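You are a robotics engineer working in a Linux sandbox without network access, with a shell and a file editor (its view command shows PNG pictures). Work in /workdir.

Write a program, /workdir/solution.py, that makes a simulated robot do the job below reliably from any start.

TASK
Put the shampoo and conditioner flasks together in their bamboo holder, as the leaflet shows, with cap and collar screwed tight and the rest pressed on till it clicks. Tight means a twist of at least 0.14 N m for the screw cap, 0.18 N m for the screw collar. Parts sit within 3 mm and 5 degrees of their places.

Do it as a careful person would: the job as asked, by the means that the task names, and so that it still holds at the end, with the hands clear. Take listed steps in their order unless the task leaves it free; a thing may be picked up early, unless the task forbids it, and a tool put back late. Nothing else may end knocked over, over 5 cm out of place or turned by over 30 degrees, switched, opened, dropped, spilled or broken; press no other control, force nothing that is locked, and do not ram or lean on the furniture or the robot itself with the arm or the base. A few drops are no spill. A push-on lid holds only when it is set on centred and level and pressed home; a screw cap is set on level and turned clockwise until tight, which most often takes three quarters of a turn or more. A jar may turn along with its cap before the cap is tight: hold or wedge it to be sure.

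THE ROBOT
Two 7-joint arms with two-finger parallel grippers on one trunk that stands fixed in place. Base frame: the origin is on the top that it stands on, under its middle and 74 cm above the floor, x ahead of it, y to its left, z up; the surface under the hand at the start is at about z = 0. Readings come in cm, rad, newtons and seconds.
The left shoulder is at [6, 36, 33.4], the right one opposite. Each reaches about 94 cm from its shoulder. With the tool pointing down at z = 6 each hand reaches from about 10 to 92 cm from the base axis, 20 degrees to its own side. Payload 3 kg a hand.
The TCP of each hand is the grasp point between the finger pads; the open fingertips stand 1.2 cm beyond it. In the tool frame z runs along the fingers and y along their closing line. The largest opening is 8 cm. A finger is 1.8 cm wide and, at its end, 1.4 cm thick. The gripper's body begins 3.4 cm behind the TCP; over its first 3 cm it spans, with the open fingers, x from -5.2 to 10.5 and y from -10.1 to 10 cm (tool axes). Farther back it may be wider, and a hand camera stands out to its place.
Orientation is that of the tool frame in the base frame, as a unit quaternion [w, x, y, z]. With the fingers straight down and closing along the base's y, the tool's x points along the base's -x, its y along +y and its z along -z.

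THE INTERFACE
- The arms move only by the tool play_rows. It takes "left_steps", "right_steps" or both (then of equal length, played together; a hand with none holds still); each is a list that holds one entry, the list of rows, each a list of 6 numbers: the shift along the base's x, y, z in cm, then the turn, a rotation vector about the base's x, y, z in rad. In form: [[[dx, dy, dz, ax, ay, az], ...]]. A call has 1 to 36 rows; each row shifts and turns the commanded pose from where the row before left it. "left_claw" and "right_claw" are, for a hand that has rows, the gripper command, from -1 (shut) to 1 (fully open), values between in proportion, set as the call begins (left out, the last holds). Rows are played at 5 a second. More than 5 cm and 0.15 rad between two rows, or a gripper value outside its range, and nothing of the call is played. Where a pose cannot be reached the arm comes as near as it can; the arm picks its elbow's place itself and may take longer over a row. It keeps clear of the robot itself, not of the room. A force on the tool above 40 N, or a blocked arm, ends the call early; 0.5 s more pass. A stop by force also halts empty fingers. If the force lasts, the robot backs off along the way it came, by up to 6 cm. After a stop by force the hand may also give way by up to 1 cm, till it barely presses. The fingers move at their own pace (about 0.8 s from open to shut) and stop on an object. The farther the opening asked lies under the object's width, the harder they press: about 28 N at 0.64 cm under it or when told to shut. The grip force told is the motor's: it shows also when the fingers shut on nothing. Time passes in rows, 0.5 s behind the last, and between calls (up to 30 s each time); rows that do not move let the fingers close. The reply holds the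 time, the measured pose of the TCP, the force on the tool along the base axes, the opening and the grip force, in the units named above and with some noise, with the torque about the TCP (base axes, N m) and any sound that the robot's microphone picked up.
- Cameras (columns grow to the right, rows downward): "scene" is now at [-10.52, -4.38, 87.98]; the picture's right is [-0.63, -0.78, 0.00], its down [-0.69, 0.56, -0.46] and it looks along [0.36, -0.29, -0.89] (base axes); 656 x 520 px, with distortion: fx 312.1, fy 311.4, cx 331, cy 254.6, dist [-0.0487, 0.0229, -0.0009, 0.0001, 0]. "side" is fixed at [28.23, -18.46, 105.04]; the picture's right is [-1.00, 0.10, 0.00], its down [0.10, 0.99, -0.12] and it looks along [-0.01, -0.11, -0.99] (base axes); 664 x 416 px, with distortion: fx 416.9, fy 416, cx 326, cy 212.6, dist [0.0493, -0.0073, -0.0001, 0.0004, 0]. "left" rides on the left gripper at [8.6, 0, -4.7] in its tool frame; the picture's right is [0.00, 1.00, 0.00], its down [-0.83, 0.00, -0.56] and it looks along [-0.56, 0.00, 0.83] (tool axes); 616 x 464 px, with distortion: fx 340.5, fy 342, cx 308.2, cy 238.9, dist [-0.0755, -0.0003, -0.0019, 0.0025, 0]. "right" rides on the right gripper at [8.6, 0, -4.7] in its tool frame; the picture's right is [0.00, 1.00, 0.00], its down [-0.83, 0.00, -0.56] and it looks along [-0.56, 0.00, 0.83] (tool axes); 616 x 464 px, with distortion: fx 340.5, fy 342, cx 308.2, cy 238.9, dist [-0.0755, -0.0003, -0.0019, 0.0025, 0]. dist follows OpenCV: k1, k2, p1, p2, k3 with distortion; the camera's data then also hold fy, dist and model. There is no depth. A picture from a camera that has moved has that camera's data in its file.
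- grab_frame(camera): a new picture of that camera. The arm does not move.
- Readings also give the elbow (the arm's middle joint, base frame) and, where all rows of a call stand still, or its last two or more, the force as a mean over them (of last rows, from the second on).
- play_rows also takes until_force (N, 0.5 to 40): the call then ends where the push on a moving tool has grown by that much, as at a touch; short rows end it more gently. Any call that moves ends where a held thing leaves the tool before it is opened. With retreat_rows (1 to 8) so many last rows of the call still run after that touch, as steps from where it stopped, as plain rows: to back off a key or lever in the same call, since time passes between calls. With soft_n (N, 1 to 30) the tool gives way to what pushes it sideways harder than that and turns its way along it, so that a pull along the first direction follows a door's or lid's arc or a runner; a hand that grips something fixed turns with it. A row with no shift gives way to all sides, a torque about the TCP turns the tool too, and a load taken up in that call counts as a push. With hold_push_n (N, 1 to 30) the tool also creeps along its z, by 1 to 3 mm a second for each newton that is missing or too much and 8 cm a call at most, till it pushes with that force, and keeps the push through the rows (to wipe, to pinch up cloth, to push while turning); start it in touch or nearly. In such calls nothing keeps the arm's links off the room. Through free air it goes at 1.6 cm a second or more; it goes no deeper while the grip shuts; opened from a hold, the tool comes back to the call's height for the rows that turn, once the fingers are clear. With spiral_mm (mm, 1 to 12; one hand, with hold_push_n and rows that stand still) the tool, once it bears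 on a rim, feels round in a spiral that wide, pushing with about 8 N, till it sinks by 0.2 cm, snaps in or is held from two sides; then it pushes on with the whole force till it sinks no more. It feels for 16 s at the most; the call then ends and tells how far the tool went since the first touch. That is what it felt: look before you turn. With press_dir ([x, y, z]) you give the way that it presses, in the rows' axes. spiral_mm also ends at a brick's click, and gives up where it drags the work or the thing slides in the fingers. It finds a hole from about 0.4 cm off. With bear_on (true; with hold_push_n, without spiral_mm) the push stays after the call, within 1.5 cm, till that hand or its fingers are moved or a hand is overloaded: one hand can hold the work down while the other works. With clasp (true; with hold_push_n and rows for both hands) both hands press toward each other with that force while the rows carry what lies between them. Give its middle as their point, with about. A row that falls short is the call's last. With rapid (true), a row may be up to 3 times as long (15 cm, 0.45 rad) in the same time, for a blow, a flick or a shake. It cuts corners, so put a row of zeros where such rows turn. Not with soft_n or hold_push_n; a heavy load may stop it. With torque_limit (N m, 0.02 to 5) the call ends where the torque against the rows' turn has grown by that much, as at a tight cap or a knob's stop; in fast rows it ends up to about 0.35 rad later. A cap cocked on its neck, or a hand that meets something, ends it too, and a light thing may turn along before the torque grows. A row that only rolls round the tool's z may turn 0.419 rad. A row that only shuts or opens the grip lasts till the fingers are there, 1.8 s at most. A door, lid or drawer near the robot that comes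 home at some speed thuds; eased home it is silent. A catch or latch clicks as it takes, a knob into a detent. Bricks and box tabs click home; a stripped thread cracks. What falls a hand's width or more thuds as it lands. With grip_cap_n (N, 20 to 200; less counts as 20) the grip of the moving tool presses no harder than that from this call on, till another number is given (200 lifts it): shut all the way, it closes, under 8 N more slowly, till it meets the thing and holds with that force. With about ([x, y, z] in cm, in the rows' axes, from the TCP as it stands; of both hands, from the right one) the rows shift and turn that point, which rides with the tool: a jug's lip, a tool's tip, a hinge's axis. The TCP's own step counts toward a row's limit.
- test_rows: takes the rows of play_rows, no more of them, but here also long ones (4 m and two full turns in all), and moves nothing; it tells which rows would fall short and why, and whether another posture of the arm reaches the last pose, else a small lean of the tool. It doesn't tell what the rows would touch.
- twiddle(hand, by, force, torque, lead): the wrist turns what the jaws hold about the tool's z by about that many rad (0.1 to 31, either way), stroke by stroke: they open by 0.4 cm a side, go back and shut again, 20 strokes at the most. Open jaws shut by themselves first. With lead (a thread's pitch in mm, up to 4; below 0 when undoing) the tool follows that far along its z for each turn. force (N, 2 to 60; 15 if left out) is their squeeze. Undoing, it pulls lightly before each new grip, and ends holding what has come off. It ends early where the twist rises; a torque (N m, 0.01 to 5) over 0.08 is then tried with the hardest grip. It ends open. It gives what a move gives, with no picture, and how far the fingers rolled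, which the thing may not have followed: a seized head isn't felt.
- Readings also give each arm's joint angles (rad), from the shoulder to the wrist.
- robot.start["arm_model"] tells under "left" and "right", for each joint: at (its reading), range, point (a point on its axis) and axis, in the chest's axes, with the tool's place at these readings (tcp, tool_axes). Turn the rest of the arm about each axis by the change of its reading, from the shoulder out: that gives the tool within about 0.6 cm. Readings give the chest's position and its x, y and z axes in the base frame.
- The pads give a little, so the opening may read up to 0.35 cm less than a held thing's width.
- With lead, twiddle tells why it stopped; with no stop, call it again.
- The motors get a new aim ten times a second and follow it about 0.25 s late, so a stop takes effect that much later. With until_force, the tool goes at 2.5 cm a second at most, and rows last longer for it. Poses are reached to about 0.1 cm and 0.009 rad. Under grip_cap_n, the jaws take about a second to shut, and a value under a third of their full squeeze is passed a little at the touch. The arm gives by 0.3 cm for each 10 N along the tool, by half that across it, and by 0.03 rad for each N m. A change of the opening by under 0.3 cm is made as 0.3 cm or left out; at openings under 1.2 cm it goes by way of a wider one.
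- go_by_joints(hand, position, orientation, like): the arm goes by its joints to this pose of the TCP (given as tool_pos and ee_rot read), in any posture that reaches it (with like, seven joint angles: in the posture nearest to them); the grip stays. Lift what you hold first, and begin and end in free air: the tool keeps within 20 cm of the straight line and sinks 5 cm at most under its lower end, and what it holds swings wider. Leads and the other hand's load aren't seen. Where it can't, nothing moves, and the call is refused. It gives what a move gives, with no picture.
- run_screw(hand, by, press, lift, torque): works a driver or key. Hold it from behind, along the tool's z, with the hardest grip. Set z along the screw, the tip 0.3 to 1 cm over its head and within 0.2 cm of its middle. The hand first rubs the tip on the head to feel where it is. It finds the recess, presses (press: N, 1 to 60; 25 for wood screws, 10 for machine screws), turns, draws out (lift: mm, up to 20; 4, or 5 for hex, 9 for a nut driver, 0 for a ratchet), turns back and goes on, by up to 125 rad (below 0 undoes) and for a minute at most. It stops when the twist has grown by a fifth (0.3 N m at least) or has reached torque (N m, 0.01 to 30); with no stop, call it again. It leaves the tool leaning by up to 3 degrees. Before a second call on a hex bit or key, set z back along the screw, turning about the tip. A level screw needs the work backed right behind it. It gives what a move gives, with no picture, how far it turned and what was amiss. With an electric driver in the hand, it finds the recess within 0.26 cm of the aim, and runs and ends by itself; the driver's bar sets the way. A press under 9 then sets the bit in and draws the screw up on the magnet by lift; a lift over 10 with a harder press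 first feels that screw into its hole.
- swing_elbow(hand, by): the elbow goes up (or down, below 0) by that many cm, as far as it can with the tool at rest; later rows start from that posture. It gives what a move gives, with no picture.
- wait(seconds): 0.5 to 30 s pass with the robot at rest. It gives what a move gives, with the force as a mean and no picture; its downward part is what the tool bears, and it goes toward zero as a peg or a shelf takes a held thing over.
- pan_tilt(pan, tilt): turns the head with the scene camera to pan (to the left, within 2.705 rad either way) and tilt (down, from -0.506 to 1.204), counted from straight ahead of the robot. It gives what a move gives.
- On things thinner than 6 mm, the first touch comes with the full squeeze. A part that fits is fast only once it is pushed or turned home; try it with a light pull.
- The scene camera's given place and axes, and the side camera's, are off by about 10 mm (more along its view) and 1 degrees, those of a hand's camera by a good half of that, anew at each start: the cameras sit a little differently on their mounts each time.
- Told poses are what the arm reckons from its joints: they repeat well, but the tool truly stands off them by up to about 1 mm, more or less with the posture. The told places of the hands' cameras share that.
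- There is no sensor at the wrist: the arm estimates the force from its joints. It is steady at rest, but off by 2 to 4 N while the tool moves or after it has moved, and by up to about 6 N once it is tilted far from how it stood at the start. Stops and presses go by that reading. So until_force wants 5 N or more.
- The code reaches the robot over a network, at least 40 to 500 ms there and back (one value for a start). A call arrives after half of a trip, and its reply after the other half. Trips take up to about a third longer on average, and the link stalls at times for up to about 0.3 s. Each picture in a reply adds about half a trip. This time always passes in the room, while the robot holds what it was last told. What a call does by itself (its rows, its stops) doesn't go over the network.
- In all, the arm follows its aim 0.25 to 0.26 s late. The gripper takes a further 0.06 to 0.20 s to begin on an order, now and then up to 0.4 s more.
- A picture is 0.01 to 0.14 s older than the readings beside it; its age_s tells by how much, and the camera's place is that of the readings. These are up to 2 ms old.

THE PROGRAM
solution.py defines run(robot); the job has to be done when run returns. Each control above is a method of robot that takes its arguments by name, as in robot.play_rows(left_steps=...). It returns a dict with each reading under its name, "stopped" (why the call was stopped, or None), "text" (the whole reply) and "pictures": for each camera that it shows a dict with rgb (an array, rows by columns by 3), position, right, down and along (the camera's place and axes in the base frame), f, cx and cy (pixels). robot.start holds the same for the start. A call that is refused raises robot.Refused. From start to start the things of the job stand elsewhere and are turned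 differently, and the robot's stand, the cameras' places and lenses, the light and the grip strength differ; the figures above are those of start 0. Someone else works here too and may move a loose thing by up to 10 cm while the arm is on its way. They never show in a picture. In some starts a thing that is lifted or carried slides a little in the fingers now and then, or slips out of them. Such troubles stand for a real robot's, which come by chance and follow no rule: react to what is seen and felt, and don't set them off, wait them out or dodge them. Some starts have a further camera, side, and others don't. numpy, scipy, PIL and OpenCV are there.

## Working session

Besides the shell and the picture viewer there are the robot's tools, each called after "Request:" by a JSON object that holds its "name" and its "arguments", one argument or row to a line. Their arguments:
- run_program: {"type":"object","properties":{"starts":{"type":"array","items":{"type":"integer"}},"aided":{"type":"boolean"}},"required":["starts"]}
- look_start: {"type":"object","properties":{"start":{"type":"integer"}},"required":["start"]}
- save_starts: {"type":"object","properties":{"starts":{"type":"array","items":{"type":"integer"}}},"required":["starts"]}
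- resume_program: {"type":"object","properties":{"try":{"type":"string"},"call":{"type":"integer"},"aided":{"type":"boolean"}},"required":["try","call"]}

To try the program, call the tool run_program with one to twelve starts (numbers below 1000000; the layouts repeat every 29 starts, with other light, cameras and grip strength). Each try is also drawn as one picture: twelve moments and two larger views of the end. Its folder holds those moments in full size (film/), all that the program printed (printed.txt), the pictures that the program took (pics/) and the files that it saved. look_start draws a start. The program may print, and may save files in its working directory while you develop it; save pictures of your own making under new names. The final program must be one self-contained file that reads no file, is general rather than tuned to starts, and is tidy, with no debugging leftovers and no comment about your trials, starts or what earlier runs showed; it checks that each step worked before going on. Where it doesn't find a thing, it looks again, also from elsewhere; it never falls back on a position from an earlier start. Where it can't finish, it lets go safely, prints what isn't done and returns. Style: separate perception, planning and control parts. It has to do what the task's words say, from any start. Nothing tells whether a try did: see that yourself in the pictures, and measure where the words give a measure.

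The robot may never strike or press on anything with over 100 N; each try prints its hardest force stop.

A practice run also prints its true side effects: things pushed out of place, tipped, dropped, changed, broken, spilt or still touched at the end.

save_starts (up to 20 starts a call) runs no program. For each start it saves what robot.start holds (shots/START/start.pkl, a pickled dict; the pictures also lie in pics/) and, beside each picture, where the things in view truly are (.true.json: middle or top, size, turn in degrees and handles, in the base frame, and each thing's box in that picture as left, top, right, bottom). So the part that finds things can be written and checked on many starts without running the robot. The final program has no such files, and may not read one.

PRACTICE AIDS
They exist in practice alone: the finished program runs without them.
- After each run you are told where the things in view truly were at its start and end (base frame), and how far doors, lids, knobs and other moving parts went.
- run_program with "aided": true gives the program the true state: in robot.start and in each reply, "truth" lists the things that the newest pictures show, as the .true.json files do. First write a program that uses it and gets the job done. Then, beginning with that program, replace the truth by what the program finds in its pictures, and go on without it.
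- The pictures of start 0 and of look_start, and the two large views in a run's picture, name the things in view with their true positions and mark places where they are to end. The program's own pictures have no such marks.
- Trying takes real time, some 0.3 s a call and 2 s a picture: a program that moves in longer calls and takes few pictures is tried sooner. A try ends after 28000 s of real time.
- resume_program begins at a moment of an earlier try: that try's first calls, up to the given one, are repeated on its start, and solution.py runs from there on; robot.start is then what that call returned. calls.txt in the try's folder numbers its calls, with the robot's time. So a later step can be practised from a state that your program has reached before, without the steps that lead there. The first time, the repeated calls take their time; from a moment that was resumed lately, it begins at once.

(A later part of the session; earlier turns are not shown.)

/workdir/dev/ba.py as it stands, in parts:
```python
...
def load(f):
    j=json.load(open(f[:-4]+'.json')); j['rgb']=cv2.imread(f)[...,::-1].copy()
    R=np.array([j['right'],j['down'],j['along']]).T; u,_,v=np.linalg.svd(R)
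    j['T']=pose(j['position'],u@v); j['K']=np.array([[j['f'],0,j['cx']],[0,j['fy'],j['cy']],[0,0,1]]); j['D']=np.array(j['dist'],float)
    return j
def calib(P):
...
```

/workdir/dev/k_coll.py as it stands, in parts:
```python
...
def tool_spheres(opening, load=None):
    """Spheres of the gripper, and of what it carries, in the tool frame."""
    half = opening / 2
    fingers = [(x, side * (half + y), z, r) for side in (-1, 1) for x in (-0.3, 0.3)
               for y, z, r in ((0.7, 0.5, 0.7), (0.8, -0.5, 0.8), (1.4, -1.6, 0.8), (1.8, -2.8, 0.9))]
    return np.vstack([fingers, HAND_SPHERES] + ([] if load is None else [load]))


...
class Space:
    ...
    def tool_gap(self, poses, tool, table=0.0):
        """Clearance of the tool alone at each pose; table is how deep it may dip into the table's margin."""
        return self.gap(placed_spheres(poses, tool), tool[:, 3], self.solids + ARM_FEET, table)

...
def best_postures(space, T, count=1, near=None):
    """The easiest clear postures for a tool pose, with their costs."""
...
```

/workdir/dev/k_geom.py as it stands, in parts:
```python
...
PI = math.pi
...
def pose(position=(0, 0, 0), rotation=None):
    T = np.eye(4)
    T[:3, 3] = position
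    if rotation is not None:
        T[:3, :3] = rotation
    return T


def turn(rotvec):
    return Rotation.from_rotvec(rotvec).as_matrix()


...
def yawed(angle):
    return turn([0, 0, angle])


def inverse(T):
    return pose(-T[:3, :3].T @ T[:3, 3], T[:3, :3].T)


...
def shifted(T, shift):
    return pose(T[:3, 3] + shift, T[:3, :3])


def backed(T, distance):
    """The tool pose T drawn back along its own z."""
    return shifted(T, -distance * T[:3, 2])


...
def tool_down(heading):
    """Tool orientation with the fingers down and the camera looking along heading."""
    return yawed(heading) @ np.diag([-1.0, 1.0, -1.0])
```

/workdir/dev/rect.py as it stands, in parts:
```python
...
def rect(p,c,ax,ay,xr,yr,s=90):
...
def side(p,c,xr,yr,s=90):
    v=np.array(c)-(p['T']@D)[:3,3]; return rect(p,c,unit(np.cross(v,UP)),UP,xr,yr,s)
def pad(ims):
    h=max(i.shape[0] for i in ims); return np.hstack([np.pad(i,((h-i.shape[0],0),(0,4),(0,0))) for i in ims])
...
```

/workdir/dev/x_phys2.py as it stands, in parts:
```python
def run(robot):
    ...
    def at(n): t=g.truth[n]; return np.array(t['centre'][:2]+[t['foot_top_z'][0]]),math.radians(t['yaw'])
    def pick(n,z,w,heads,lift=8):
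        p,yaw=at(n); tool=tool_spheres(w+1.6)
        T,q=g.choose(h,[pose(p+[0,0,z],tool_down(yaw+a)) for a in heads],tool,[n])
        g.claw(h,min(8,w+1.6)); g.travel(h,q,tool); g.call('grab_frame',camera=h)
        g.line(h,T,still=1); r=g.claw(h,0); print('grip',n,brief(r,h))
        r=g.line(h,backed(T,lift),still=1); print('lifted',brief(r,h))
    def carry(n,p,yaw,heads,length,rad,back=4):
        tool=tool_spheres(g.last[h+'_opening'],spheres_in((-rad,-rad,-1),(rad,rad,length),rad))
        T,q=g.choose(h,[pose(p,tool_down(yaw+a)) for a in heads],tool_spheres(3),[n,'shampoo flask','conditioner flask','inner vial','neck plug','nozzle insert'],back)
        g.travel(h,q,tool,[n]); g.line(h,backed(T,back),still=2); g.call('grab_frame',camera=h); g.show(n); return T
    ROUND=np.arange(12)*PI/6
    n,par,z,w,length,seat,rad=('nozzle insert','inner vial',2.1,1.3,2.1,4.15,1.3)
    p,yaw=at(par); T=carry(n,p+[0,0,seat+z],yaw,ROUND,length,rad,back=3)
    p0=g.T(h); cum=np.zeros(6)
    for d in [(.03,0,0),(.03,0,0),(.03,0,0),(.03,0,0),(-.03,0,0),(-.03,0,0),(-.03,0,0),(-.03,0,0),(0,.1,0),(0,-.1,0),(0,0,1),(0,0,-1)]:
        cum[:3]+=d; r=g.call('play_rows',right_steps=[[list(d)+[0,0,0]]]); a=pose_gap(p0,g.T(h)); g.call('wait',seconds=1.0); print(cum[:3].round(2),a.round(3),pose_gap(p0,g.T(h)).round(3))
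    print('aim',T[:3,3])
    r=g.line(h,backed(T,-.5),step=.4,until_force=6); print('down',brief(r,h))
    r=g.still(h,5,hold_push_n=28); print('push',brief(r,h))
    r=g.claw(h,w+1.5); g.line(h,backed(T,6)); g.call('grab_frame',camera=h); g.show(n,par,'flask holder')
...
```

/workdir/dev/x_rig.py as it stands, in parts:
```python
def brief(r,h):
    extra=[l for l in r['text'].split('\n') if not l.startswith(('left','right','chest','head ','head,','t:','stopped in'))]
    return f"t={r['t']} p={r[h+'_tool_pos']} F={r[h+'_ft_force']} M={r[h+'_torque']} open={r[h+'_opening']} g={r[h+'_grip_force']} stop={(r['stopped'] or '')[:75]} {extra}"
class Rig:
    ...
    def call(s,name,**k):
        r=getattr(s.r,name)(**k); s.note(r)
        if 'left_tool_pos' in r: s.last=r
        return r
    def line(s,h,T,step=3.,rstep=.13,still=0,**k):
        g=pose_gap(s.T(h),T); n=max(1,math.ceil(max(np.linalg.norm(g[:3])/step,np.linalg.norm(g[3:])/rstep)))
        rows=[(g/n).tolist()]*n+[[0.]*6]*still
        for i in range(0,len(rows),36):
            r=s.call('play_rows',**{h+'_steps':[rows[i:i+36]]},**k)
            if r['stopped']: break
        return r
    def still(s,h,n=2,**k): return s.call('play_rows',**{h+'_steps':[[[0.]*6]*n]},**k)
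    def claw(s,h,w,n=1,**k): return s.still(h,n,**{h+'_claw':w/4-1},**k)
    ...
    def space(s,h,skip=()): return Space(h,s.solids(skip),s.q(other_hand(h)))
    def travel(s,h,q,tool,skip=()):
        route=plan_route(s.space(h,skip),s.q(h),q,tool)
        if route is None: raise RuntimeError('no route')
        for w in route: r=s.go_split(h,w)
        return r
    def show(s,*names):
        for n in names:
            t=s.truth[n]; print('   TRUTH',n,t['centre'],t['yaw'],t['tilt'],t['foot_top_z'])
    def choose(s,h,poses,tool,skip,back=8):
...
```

Request:
{"name": "resume_program", "arguments": {
  "try": "008_start17",
  "call": 71,
  "aided": true
}}

```text
start 17: the program ran to its end; ended at 379 s after 67 calls; force stops 0; side effects: none; picture: runs/009_start17/film.png
truly, at the start (base frame, cm): flask holder middle [36.8, -23.1, 2.1], turned -45.0 degrees; shampoo flask middle [29.5, 0.1, 7.6], turned 49.0 degrees; conditioner flask middle [53.1, -28.1, 7.6], turned 34.0 degrees; inner vial middle [47.7, -55.1, 2.4], turned -90.0 degrees; neck plug middle [47.5, -20.9, 0.9], turned -37.0 degrees; screw cap middle [23.6, 6.4, 1.2], turned -104.0 degrees; oval compartment middle [18.4, -11.2, 2.1], turned 138.0 degrees; short flask top middle [15.1, -23.5, 1.2], turned -12.0 degrees; nozzle insert middle [27.5, -44.1, 1.0], turned -94.0 degrees; screw collar middle [38.8, -45.3, 0.9], turned 0.0 degrees; tall flask top middle [28.6, -34.1, 2.1], turned 146.0 degrees; leaflet middle [55.3, 0.7, 13.3], turned -48.0 degrees
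truly, at the end (base frame, cm): flask holder middle [36.8, -23.1, 2.1], turned -45.0 degrees; shampoo flask middle [33.4, -19.2, 8.9], turned 135.0 degrees; conditioner flask middle [40.8, -26.5, 8.9], turned 133.0 degrees; inner vial middle [40.8, -26.4, 15.2], turned -16.0 degrees; neck plug middle [33.4, -19.2, 16.4], turned 165.0 degrees; screw cap middle [33.4, -19.2, 16.4], turned -136.0 degrees; oval compartment middle [18.4, -11.2, 2.1], turned 138.0 degrees; short flask top middle [15.1, -23.5, 1.2], turned -12.0 degrees; nozzle insert middle [40.8, -26.4, 17.9], turned 171.0 degrees; screw collar middle [40.8, -26.5, 16.1], turned -153.0 degrees; tall flask top middle [28.6, -34.1, 2.1], turned 146.0 degrees; leaflet middle [55.3, 0.7, 13.3], turned -48.0 degrees
 row 8 (right hand): the force on the tool changed by as much as  []
push t=218.8 p=[41.12, -26.31, 19.1] F=[-3.7, 0.8, 26.1] M=[-0.13, -0.03, 0.07] open=1.14 g=36.7 stop= ['heard: snap']
   TRUTH nozzle insert [40.9, -26.4, 17.9] 174.0 0 [16.9, 18.9]
   TRUTH inner vial [40.9, -26.4, 15.2] -13.0 0 [12.8, 17.5]
   TRUTH flask holder [36.8, -23.1, 2.1] -45.0 0 [0.0, 4.2]
grip screw cap t=230.9 p=[23.59, 6.31, 2.12] F=[-0.8, 0.3, 0.3] M=[-0.04, -0.11, 0.24] open=2.91 g=36.9 stop= []
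lifted t=232.8 p=[23.59, 6.38, 13.94] F=[-0.5, 0.4, -0.5] M=[-0.1, -0.09, 0.0] open=2.91 g=37.2 stop= []
   TRUTH screw cap [33.4, -19.2, 21.3] -135.0 0 [20.1, 22.4]
aim [ 33.4 -19.2  17.2]
down t=241.1 p=[33.39, -19.2, 17.92] F=[-0.1, -0.3, 1.1] M=[-0.09, -0.04, 0.03] open=2.91 g=36.9 stop=stopped in row 13 (right hand): the force on the tool changed by as much as []
   TRUTH screw cap [33.4, -19.2, 17.0] -135.0 0 [15.8, 18.1]
   TRUTH shampoo flask [33.4, -19.2, 8.9] 136.0 0 [1.3, 16.4]
   TRUTH flask holder [36.8, -23.1, 2.1] -45.0 0 [0.0, 4.2]
twiddle t=293.2 p=[33.56, -19.09, 17.4] F=[-0.4, 0.5, 0.8] M=[-0.14, -0.03, 0.06] open=4.54 g=0.1 stop=the twist at the wrist rose to the torque asked for ['fingers rolled: 12.025', 'strokes: 6', 'stopped: the twist at the wrist rose to the torque asked for']
   TRUTH screw cap [33.4, -19.2, 16.4] -136.0 0 [15.2, 17.5]
   TRUTH shampoo flask [33.4, -19.2, 8.9] 135.0 0 [1.3, 16.4]
   TRUTH flask holder [36.8, -23.1, 2.1] -45.0 0 [0.0, 4.2]
grip screw collar t=307.5 p=[38.77, -45.26, 1.64] F=[0.9, 0.1, 1.4] M=[-0.06, 0.12, 0.08] open=3.61 g=36.8 stop= []
lifted t=310.0 p=[38.83, -45.29, 13.54] F=[0.9, 0.2, -0.6] M=[-0.02, 0.08, -0.07] open=3.61 g=37.2 stop= []
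   TRUTH screw collar [40.7, -26.6, 20.9] -15.0 0 [20.0, 21.7]
aim [ 40.8 -26.5  16.7]
down t=321.4 p=[40.82, -26.51, 18.24] F=[0.4, -0.2, 0.3] M=[-0.04, -0.02, 0.18] open=3.61 g=37.1 stop=stopped in row 11 (right hand): the force on the tool changed by as much as []
   TRUTH screw collar [40.8, -26.6, 17.4] -15.0 3 [16.5, 18.4]
   TRUTH conditioner flask [40.8, -26.5, 8.9] 135.0 0 [1.3, 16.4]
   TRUTH flask holder [36.8, -23.1, 2.1] -45.0 0 [0.0, 4.2]
twiddle t=377.2 p=[40.87, -26.47, 17.51] F=[-0.1, 0.3, 2.0] M=[-0.02, -0.07, 0.11] open=5.53 g=0.1 stop= ['fingers rolled: 14.992', 'strokes: 6']
   TRUTH screw collar [40.8, -26.5, 16.1] -153.0 0 [15.2, 16.9]
   TRUTH conditioner flask [40.8, -26.5, 8.9] 133.0 0 [1.3, 16.4]
   TRUTH flask holder [36.8, -23.1, 2.1] -45.0 0 [0.0, 4.2]
```

```bash
cd /workdir; cat $(ls -d runs/*/ | tail -1)printed.txt | cut -c1-520 | head -30
```

```text
['flask holder', 'shampoo flask', 'conditioner flask', 'inner vial', 'neck plug', 'screw cap', 'oval compartment', 'short flask top', 'nozzle insert', 'screw collar', 'tall flask top']
REFUSED it found no way there; nothing moved [ 1.42  0.15 -1.88  2.72 -2.85 -0.48  0.39] [ 0.96 -0.27 -1.14  2.23 -1.72  0.11  0.12] [[28.0, -44.0, 14.0], [33.0, -43.0, 14.0], [39.0, -42.0, 15.0], [45.0, -41.0, 18.0], [51.0, -40.0, 21.0], [56.0, -40.0, 25.0], [60.0, -40.0, 30.0], [63.0, -41.0, 36.0], [66.0, -42.0, 42.0]]
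   TRUTH nozzle insert [40.9, -26.3, 20.8] 175.0 0 [19.8, 21.8]
[0.03 0.   0.  ] [0.    0.    0.    0.001 0.003 0.   ] [0.    0.    0.    0.001 0.003 0.   ]
[0.06 0.   0.  ] [ 0.06  -0.01  -0.04   0.001  0.003  0.   ] [ 0.06  -0.01  -0.03   0.001  0.003  0.   ]
[0.09 0.   0.  ] [ 0.06  -0.01  -0.03   0.001  0.003  0.   ] [ 0.06  -0.01  -0.03   0.001  0.003  0.   ]
[0.12 0.   0.  ] [ 0.06  -0.01  -0.03   0.001  0.003  0.   ] [ 0.06 -0.01 -0.03  0.    0.    0.  ]
[0.09 0.   0.  ] [ 0.05  -0.01  -0.03   0.001  0.003  0.   ] [ 0.06  -0.01  -0.03   0.001  0.003  0.   ]
[0.06 0.   0.  ] [ 0.06  -0.01  -0.03   0.001  0.003  0.   ] [ 0.06  -0.01  -0.03   0.001  0.003  0.   ]
[0.03 0.   0.  ] [ 0.06  -0.01  -0.03   0.001  0.003  0.   ] [ 0.06  -0.01  -0.03   0.001  0.003  0.   ]
[0. 0. 0.] [0.   0.03 0.01 0.   0.   0.  ] [0.    0.02  0.    0.001 0.003 0.   ]
[0.  0.1 0. ] [ 0.03  0.13 -0.02  0.    0.    0.  ] [ 0.03   0.13  -0.02   0.001  0.003  0.   ]
[0. 0. 0.] [-0.01   0.01  -0.02   0.001  0.003  0.   ] [-0.01   0.01  -0.03   0.001  0.003  0.   ]
[0. 0. 1.] [-5.00e-02  2.00e-02  1.04e+00  1.00e-03  3.00e-03  0.00e+00] [-4.00e-02  2.00e-02  1.03e+00  1.00e-03  3.00e-03  0.00e+00]
[0. 0. 0.] [0.02 0.02 0.02 0.   0.   0.  ] [0.01  0.02  0.02  0.001 0.003 0.   ]
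aim [ 40.9  -26.4   19.05]
down t=216.9 p=[40.91, -26.38, 19.61] F=[-0.1, 0.1, 0.5] M=[-0.17, -0.07, 0.13] open=1.14 g=36.9 stop=stopped in row 8 (right hand): the force on the tool changed by as much as  []
push t=218.8 p=[41.12, -26.31, 19.1] F=[-3.7, 0.8, 26.1] M=[-0.13, -0.03, 0.07] open=1.14 g=36.7 stop= ['heard: snap']
   TRUTH nozzle insert [40.9, -26.4, 17.9] 174.0 0 [16.9, 18.9]
   TRUTH inner vial [40.9, -26.4, 15.2] -13.0 0 [12.8, 17.5]
   TRUTH flask holder [36.8, -23.1, 2.1] -45.0 0 [0.0, 4.2]
grip screw cap t=230.9 p=[23.59, 6.31, 2.12] F=[-0.8, 0.3, 0.3] M=[-0.04, -0.11, 0.24] open=2.91 g=36.9 stop= []
lifted t=232.8 p=[23.59, 6.38, 13.94] F=[-0.5, 0.4, -0.5] M=[-0.1, -0.09, 0.0] open=2.91 g=37.2 stop= []
   TRUTH screw cap [33.4, -19.2, 21.3] -135.0 0 [20.1, 22.4]
aim [ 33.4 -19.2  17.2]
down t=241.1 p=[33.39, -19.2, 17.92] F=[-0.1, -0.3, 1.1] M=[-0.09, -0.04, 0.03] open=2.91 g=36.9 stop=stopped in row 13 (right hand): the force on the tool changed by as much as []
   TRUTH screw cap [33.4, -19.2, 17.0] -135.0 0 [15.8, 18.1]
   TRUTH shampoo flask [33.4, -19.2, 8.9] 136.0 0 [1.3, 16.4]
   TRUTH flask holder [36.8, -23.1, 2.1] -45.0 0 [0.0, 4.2]
twiddle t=293.2 p=[33.56, -19.09, 17.4] F=[-0.4, 0.5, 0.8] M=[-0.14, -0.03, 0.06] open=4.54 g=0.1 stop=the twist at the wrist rose to the torque asked for ['fingers rolled: 12.025', 'strokes: 6', 'stopped: the twist at the wrist rose to the torque asked for']
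```

```bash
cd /workdir; tail -3 runs/009_start17/calls.txt; python3 - <<'E'
s=open('dev/x_phys2.py').read()
a=s.index("    n,par,z,w,length,seat,rad=(")
s=s[:a]+"""    g.line(h,shifted(g.T(h),[0,0,-6.1]),still=1)
    r=g.call('twiddle',hand=h,by=8,force=20,torque=.25,lead=3); print('twiddle',brief(r,h))
    g.line(h,backed(g.T(h),6)); g.call('grab_frame',camera=h); g.show('screw collar','conditioner flask','flask holder')
    ALL=['shampoo flask','conditioner flask','inner vial','neck plug','nozzle insert','screw cap','screw collar']
    al=math.radians(42)
    for n,par,hh,L in (('oval compartment','shampoo flask',2.8,5.4),('tall flask top','conditioner flask',4.2,6.4)):
        t=g.truth[n]; P=pose(t['centre'],yawed(math.radians(t['yaw']))@turn([PI/2,0,0]))@pose([0,0,-L/2])
        z=np.array([0,-math.cos(al),-math.sin(al)]); x=np.array([0,math.sin(al),-math.cos(al)])
        Gs=[pose([0,0,hh],np.c_[s*x,np.cross(z,s*x),z]) for s in (1,)]
        T,q=g.choose(h,[P@G for G in Gs],tool_spheres(8),[n]); G=inverse(P)@T
        g.claw(h,8); g.travel(h,q,tool_spheres(8)); g.call('grab_frame',camera=h)
        g.line(h,T,still=1); r=g.claw(h,0); print('grip',n,brief(r,h))
        r=g.line(h,shifted(T,[0,0,12]),still=1); print('lifted',brief(r,h)); g.call('grab_frame',camera=h); g.show(n)
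        p,yaw=at(par); sp=g.space(h,[n]+ALL); best=None
        for a in (0,PI):
            T=pose(p+[0,0,12.7],yawed(yaw+a))@G
            if sp.tool_gap(T[None],tool_spheres(8))[0]<.5: continue
            for c,q in best_postures(sp,shifted(T,[0,0,6])):
                print(a,c,q.round(2))
                if best is None or c<best[0]: best=c,q,T
        c,q,T=best
        g.travel(h,q,tool_spheres(6.8,np.array([[0,0,1,4.5]])),[n]); g.line(h,shifted(T,[0,0,6]),still=2); g.call('grab_frame',camera=h); g.show(n,par)
        g.line(h,shifted(T,[0,0,1.5]),step=1,still=2); g.call('grab_frame',camera=h); g.show(n,par); print('aim',T[:3,3])
        r=g.line(h,shifted(T,[0,0,-.5]),step=.3,until_force=8); print('down',brief(r,h)); g.show(n,par)
        r=g.still(h,5,hold_push_n=30,press_dir=[0,0,-1]); print('push',brief(r,h)); g.call('grab_frame',camera=h); g.show(n,par)
        r=g.claw(h,8); g.line(h,backed(T,8)); g.call('grab_frame',camera=h); g.show(n,par,'flask holder')
    n,par='short flask top','oval compartment'
    p,yaw=at(n); t=g.truth[n]
    h0=h
    pick(n,1.7,4.2,(0,PI),lift=12)
    p,yaw=at(par); T=pose(p+[0,0,4.3+1.7],tool_down(yaw)); sp=g.space(h,[n,par]+ALL)
    c,q,T=min([(c,q,T) for a in (0,PI) for T in [pose(p+[0,0,4.3+1.7],tool_down(yaw+a))] for c,q in best_postures(sp,backed(T,4))],key=lambda e:e[0])
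    g.travel(h,q,tool_spheres(4.2,np.array([[0,0,0,3.5]])),[n]); g.line(h,backed(T,4),still=2); g.call('grab_frame',camera=h); g.show(n,par); print('aim',T[:3,3])
    r=g.line(h,shifted(T,[0,0,-.8]),step=.3,until_force=8); print('down',brief(r,h)); g.show(n,par)
    r=g.still(h,5,hold_push_n=30); print('push',brief(r,h))
    r=g.claw(h,6); g.line(h,backed(T,8)); g.call('grab_frame',camera=h); g.show(n,par,'flask holder')
"""
open('dev/x_phys3.py','w').write(s)
E
cat dev/k_geom.py dev/k_arm.py dev/k_coll.py dev/x_rig.py dev/x_phys3.py > solution.py
```

```text
135 377.2 s twiddle
136 378.7 s play_rows
137 379.1 s grab_frame
```

Request:
{"name": "resume_program", "arguments": {
  "try": "009_start17",
  "call": 137,
  "aided": true
}}

```text
start 17: the program crashed; ended at 453 s after 26 calls; force stops 0; side effects: none; picture: runs/010_start17/film.png
truly, at the start (base frame, cm): flask holder middle [36.8, -23.1, 2.1], turned -45.0 degrees; shampoo flask middle [29.5, 0.1, 7.6], turned 49.0 degrees; conditioner flask middle [53.1, -28.1, 7.6], turned 34.0 degrees; inner vial middle [47.7, -55.1, 2.4], turned -90.0 degrees; neck plug middle [47.5, -20.9, 0.9], turned -37.0 degrees; screw cap middle [23.6, 6.4, 1.2], turned -104.0 degrees; oval compartment middle [18.4, -11.2, 2.1], turned 138.0 degrees; short flask top middle [15.1, -23.5, 1.2], turned -12.0 degrees; nozzle insert middle [27.5, -44.1, 1.0], turned -94.0 degrees; screw collar middle [38.8, -45.3, 0.9], turned 0.0 degrees; tall flask top middle [28.6, -34.1, 2.1], turned 146.0 degrees; leaflet middle [55.3, 0.7, 13.3], turned -48.0 degrees
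truly, at the end (base frame, cm): flask holder middle [36.8, -23.1, 2.1], turned -45.0 degrees; shampoo flask middle [33.5, -19.2, 8.9], turned 134.0 degrees; conditioner flask middle [40.8, -26.5, 8.9], turned 136.0 degrees; inner vial middle [40.8, -26.4, 15.1], turned -22.0 degrees; oval compartment middle [33.5, -19.2, 16.8], turned -46.0 degrees; short flask top middle [15.1, -23.5, 1.2], turned -12.0 degrees; nozzle insert middle [40.8, -26.4, 17.9], turned 166.0 degrees; screw collar middle [40.8, -26.5, 16.0], turned -39.0 degrees; tall flask top middle [28.6, -34.1, 2.1], turned 146.0 degrees; leaflet middle [55.3, 0.7, 13.3], turned -48.0 degrees
, 'leaflet']
twiddle t=417.1 p=[40.62, -26.3, 17.2] F=[0.6, 0.5, -0.7] M=[-0.06, -0.08, 0.13] open=5.53 g=0.2 stop=the twist at the wrist rose to the torque asked for ['fingers rolled: 4.381', 'strokes: 4', 'stopped: the twist at the wrist rose to the torque asked for']
   TRUTH screw collar [40.8, -26.5, 16.0] -39.0 0 [15.2, 16.9]
   TRUTH conditioner flask [40.8, -26.5, 8.9] 136.0 0 [1.3, 16.4]
   TRUTH flask holder [36.8, -23.1, 2.1] -45.0 0 [0.0, 4.2]
grip oval compartment t=429.6 p=[18.54, -11.1, 2.21] F=[0.0, 1.0, -0.4] M=[-0.07, -0.29, 0.33] open=6.8 g=36.6 stop= []
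lifted t=431.6 p=[18.43, -11.17, 14.1] F=[0.4, 0.5, -2.3] M=[-0.15, -0.18, 0.13] open=6.8 g=37.3 stop= []
   TRUTH oval compartment [18.4, -11.3, 14.0] 138.0 90 [11.8, 16.1]
0 5.316823319691751 [ 0.83 -0.61 -0.26  2.95  2.69  0.03 -2.91]
3.141592653589793 1.0721566296730451 [-0.7   0.05  1.33  2.36 -0.14  1.61 -3.21]
   TRUTH oval compartment [33.3, -19.2, 22.7] -46.0 0 [19.9, 25.4]
   TRUTH shampoo flask [33.4, -19.2, 8.9] 134.0 0 [1.3, 16.4]
   TRUTH oval compartment [33.4, -19.2, 18.1] -46.0 0 [15.4, 20.8]
   TRUTH shampoo flask [33.4, -19.2, 8.9] 134.0 0 [1.3, 16.4]
aim [ 33.4 -19.2  16.8]
down t=446.4 p=[33.43, -19.14, 17.07] F=[-0.6, 0.9, 0.9] M=[0.04, -0.3, 0.29] open=6.8 g=36.9 stop=stopped in row 7 (right hand): the force on the tool changed by as much as  []
   TRUTH oval compartment [33.4, -19.2, 16.9] -46.0 0 [14.2, 19.7]
   TRUTH shampoo flask [33.4, -19.2, 8.9] 134.0 0 [1.3, 16.4]
push t=448.3 p=[33.55, -19.07, 16.91] F=[-2.2, -0.7, 31.0] M=[-0.01, -0.16, 0.34] open=6.8 g=36.6 stop= ['heard: snap']
   TRUTH oval compartment [33.5, -19.1, 16.8] -46.0 0 [14.1, 19.5]
   TRUTH shampoo flask [33.5, -19.2, 8.8] 134.0 0 [1.3, 16.4]
   TRUTH oval compartment [33.5, -19.2, 16.8] -46.0 0 [14.1, 19.5]
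   TRUTH shampoo flask [33.5, -19.2, 8.9] 134.0 0 [1.3, 16.4]
   TRUTH flask holder [36.8, -23.1, 2.1] -45.0 0 [0.0, 4.2]
[np.float64(-4.0)]
Traceback (most recent call last):
  File "solution.py", line 475, in run
    T,q=g.choose(h,[P@G for G in Gs],tool_spheres(8),[n]); G=inverse(P)@T
        ~~~~~~~~^^^^^^^^^^^^^^^^^^^^^^^^^^^^^^^^^^^^^^^^^
  File "solution.py", line 447, in choose
    return best[1:]
           ~~~~^^^^
TypeError: 'NoneType' object is not subscriptable
```

```bash
cd /workdir; cat $(ls -d runs/*/ | tail -1)printed.txt | cut -c1-320 | head -24
```

```text
['flask holder', 'shampoo flask', 'conditioner flask', 'inner vial', 'neck plug', 'screw cap', 'oval compartment', 'short flask top', 'nozzle insert', 'screw collar', 'tall flask top', 'leaflet']
twiddle t=417.1 p=[40.62, -26.3, 17.2] F=[0.6, 0.5, -0.7] M=[-0.06, -0.08, 0.13] open=5.53 g=0.2 stop=the twist at the wrist rose to the torque asked for ['fingers rolled: 4.381', 'strokes: 4', 'stopped: the twist at the wrist rose to the torque asked for']
   TRUTH screw collar [40.8, -26.5, 16.0] -39.0 0 [15.2, 16.9]
   TRUTH conditioner flask [40.8, -26.5, 8.9] 136.0 0 [1.3, 16.4]
   TRUTH flask holder [36.8, -23.1, 2.1] -45.0 0 [0.0, 4.2]
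grip oval compartment t=429.6 p=[18.54, -11.1, 2.21] F=[0.0, 1.0, -0.4] M=[-0.07, -0.29, 0.33] open=6.8 g=36.6 stop= []
lifted t=431.6 p=[18.43, -11.17, 14.1] F=[0.4, 0.5, -2.3] M=[-0.15, -0.18, 0.13] open=6.8 g=37.3 stop= []
   TRUTH oval compartment [18.4, -11.3, 14.0] 138.0 90 [11.8, 16.1]
0 5.316823319691751 [ 0.83 -0.61 -0.26  2.95  2.69  0.03 -2.91]
3.141592653589793 1.0721566296730451 [-0.7   0.05  1.33  2.36 -0.14  1.61 -3.21]
   TRUTH oval compartment [33.3, -19.2, 22.7] -46.0 0 [19.9, 25.4]
   TRUTH shampoo flask [33.4, -19.2, 8.9] 134.0 0 [1.3, 16.4]
   TRUTH oval compartment [33.4, -19.2, 18.1] -46.0 0 [15.4, 20.8]
   TRUTH shampoo flask [33.4, -19.2, 8.9] 134.0 0 [1.3, 16.4]
aim [ 33.4 -19.2  16.8]
down t=446.4 p=[33.43, -19.14, 17.07] F=[-0.6, 0.9, 0.9] M=[0.04, -0.3, 0.29] open=6.8 g=36.9 stop=stopped in row 7 (right hand): the force on the tool changed by as much as  []
   TRUTH oval compartment [33.4, -19.2, 16.9] -46.0 0 [14.2, 19.7]
   TRUTH shampoo flask [33.4, -19.2, 8.9] 134.0 0 [1.3, 16.4]
push t=448.3 p=[33.55, -19.07, 16.91] F=[-2.2, -0.7, 31.0] M=[-0.01, -0.16, 0.34] open=6.8 g=36.6 stop= ['heard: snap']
   TRUTH oval compartment [33.5, -19.1, 16.8] -46.0 0 [14.1, 19.5]
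   TRUTH shampoo flask [33.5, -19.2, 8.8] 134.0 0 [1.3, 16.4]
   TRUTH oval compartment [33.5, -19.2, 16.8] -46.0 0 [14.1, 19.5]
   TRUTH shampoo flask [33.5, -19.2, 8.9] 134.0 0 [1.3, 16.4]
   TRUTH flask holder [36.8, -23.1, 2.1] -45.0 0 [0.0, 4.2]
```

```bash
cd /workdir; ls runs/008_start17/pics/*.png runs/009_start17/pics/*.png runs/010_start17/pics/*.png | xargs -n1 basename | tr '\n' ' '; python3 -c "
import cv2,numpy as np,glob
a=sorted(glob.glob('runs/008_start17/pics/*_right.png')); b=sorted(glob.glob('runs/009_start17/pics/*_right.png')); c=sorted(glob.glob('runs/010_start17/pics/*_right.png'))
fs=[a[2],a[8],a[11],b[1],b[3],b[4],b[8],b[10],c[2],c[4],c[5],c[7]]
print(fs)
ims=[cv2.imread(f)[::-1,::-1][:400,108:508] for f in fs]
cv2.imwrite('/tmp/a.png',np.vstack([np.hstack(ims[i:i+4]) for i in (0,4,8)]))
"
```

```text
000_left.png 000_right.png 000_scene.png 000_side.png 007_right.png 016_right.png 022_right.png 026_right.png 034_right.png 041_right.png 046_right.png 055_right.png 063_right.png 066_right.png 075_right.png 083_right.png 088_right.png 094_scene.png 095_side.png 102_right.png 135_right.png 138_right.png 145_right.png 147_right.png 151_right.png 155_right.png 163_right.png 165_right.png 169_right.png 169_right.png 170_scene.png 171_side.png 176_right.png 180_right.png 184_right.png 189_right.png 191_right.png 194_right.png 197_right.png Traceback (most recent call last):
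  File "<string>", line 4, in <module>
    fs=[a[2],a[8],a[11],b[1],b[3],b[4],b[8],b[10],c[2],c[4],c[5],c[7]]
                                            ~^^^^
IndexError: list index out of range
```

View /tmp/a.png

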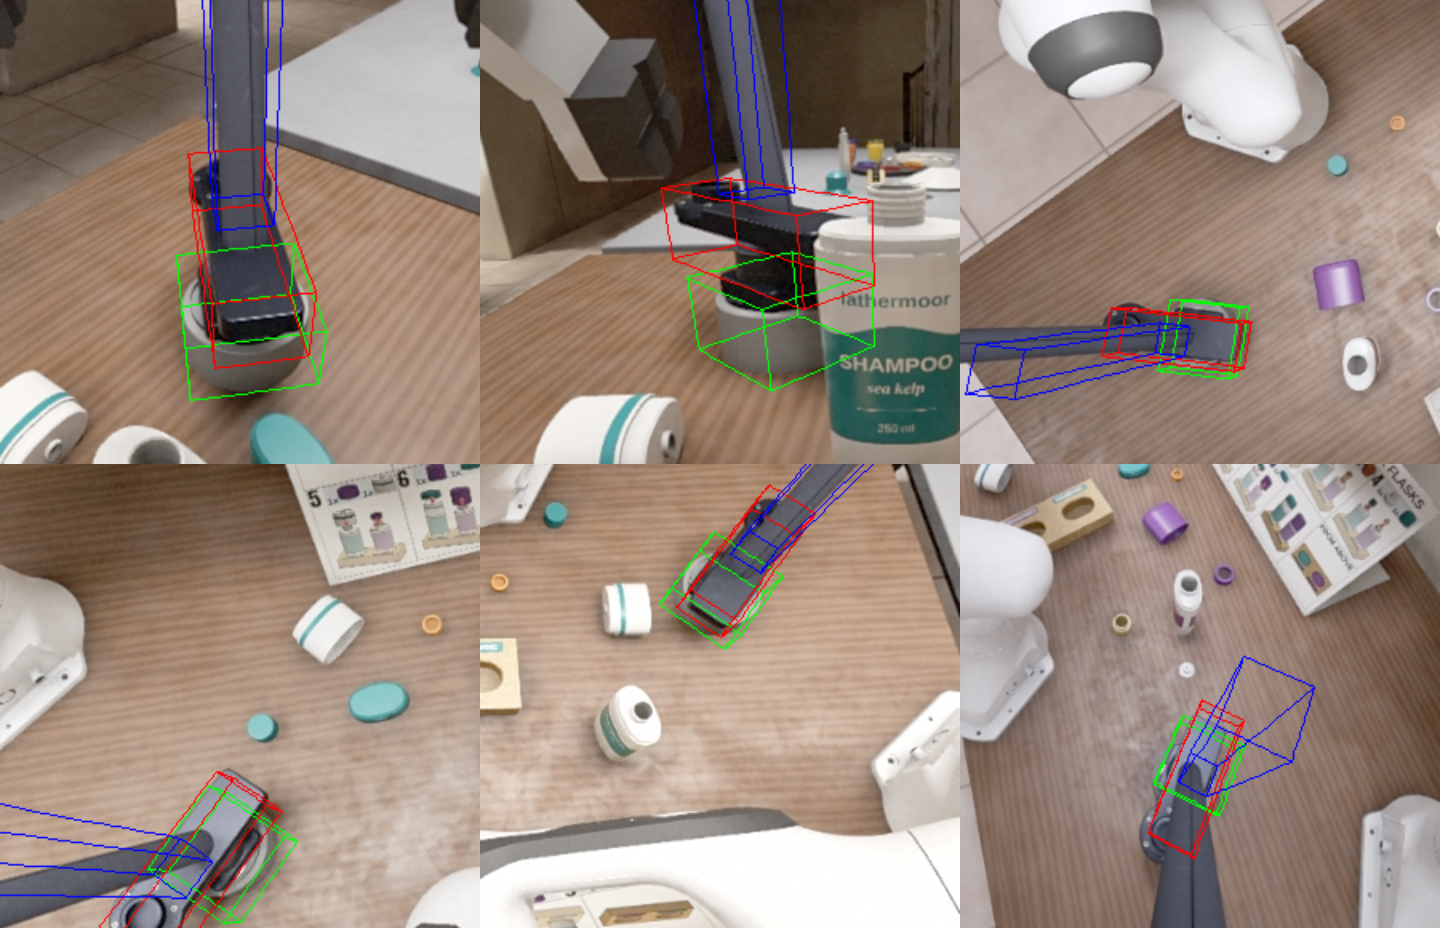

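```bash
cd /workdir; python3 -c "
import cv2,numpy as np,glob
fs=[glob.glob(f'runs/0[01][890]_start17/pics/{i:03d}_right.png')[0] for i in (16,34,55,75,102,135,147,151,165,180,191,197)]
ims=[cv2.imread(f)[::-1,::-1][:400,108:508] for f in fs]
cv2.imwrite('/tmp/a.png',np.vstack([np.hstack(ims[i:i+4]) for i in (0,4,8)]))
"
```

```text
(no output)
```

View /tmp/a.png

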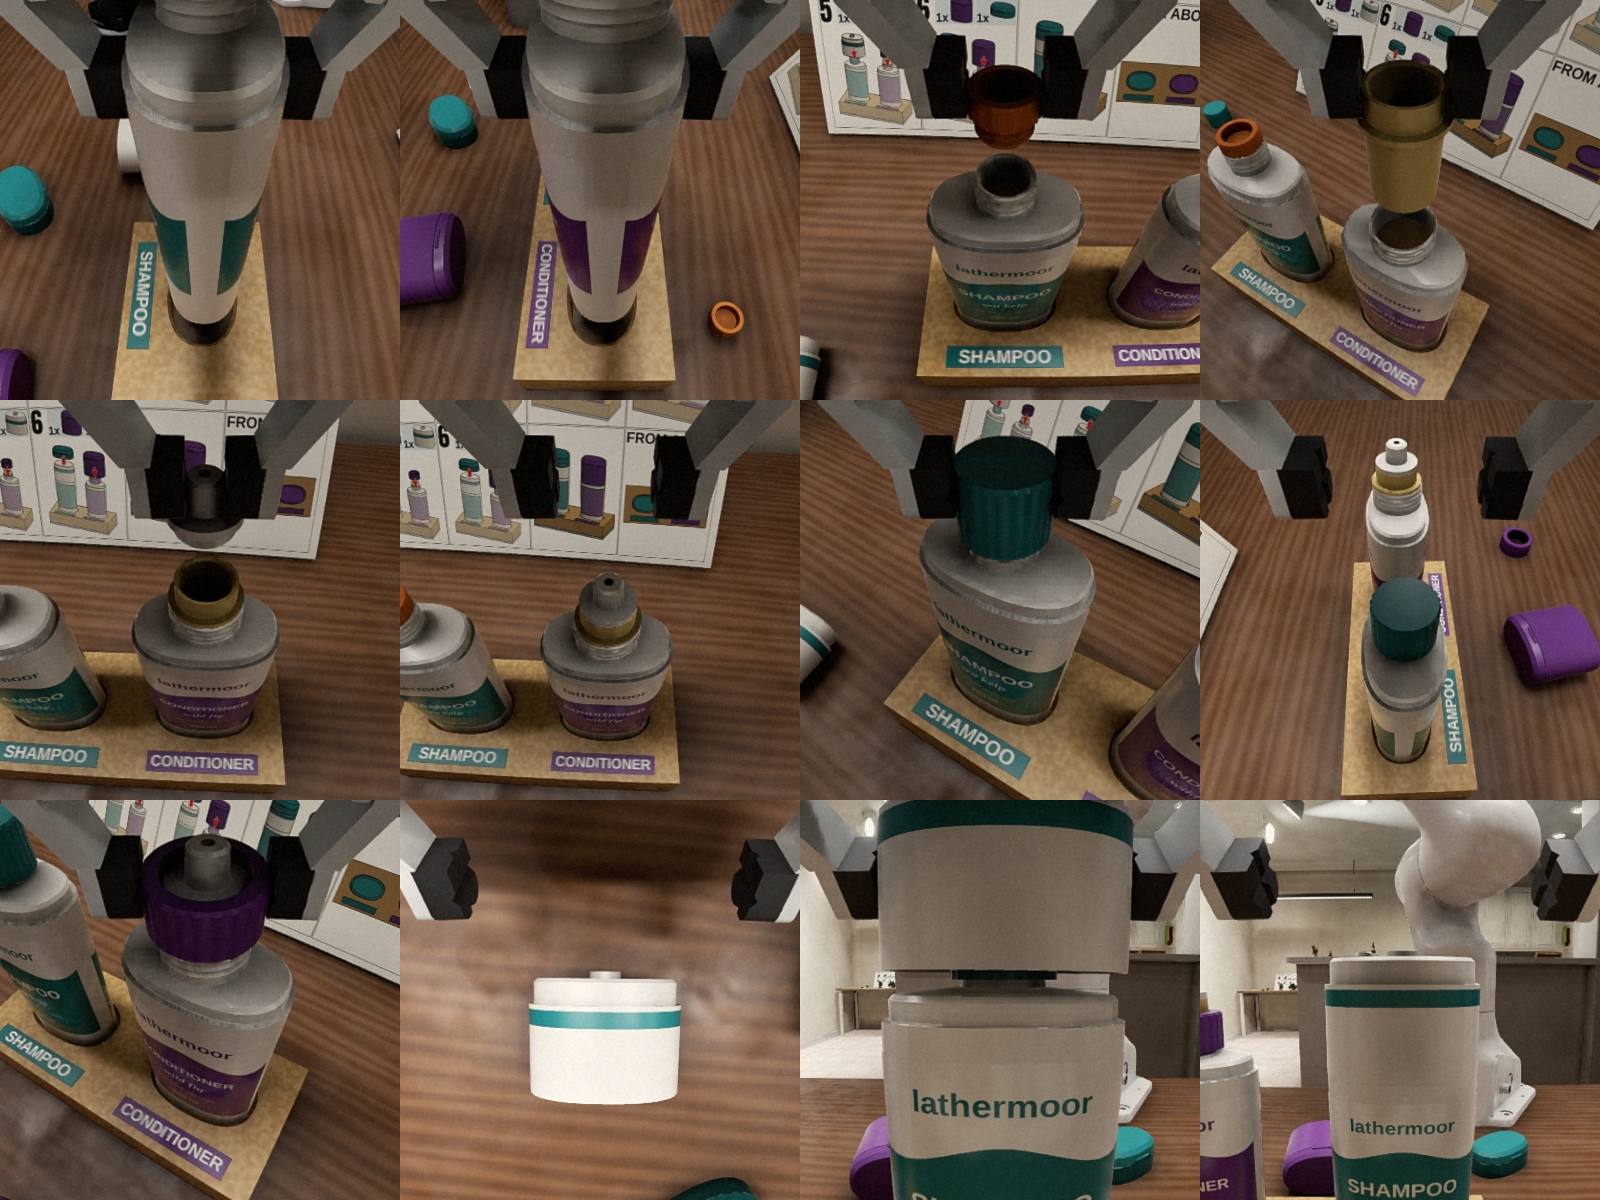

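```bash
cd /workdir && cat > /tmp/t.py <<'E'
import sys; sys.path.insert(0,'dev')
import rect
from rect import *
P=[load(f) for f in sorted(glob.glob('runs/005_start0/pics/*_right.png'))]
a=pad([side(P[4],[18.2,-6.6,0],(-4.05,4.05),(-1.55,13.5),40),side(P[8],[44.3,-39,0],(-3.05,3.05),(-2.05,13.5),40),side(P[21],[29.2,-42.3,0],(-4.55,4.55),(-.55,5.5),55)])
Q=[load(f) for f in sorted(glob.glob('runs/008_start17/pics/*_right.png')+glob.glob('runs/009_start17/pics/*_right.png')+glob.glob('runs/010_start17/pics/*_right.png'))]
rect.D=calib(Q)
L=lambda i: load(glob.glob(f'runs/0[01][890]_start17/pics/{i:03d}_right.png')[0])
b=pad([side(L(197),[33.45,-19.2,1.3],(-4.05,4.05),(11.9,18.8),70),side(L(145),[33.4,-19.2,0],(-2.55,2.55),(19,23.5),70) ,side(L(138),[23.6,6.4,0],(-2.55,2.55),(-2.05,4.05),70),side(L(197),[15.1,-23.5,0],(-4.05,4.05),(-1.05,4.05),45)])
w=max(a.shape[1],b.shape[1]); cv2.imwrite('/tmp/a.png',np.vstack([np.pad(i,((0,0),(0,w-i.shape[1]),(0,0))) for i in (a,b)]))
E
python3 /tmp/t.py; python3 -c "import matplotlib" 
```

```text
18519 8658 0.18895577718561402 [ 7.04513489e-02  2.19605424e-01 -5.01925550e-01  3.69483852e-04
  9.89277756e-03 -6.26337355e-03]Traceback (most recent call last):
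  File "<string>", line 1, in <module>
    import matplotlib
ModuleNotFoundError: No module named 'matplotlib'
```

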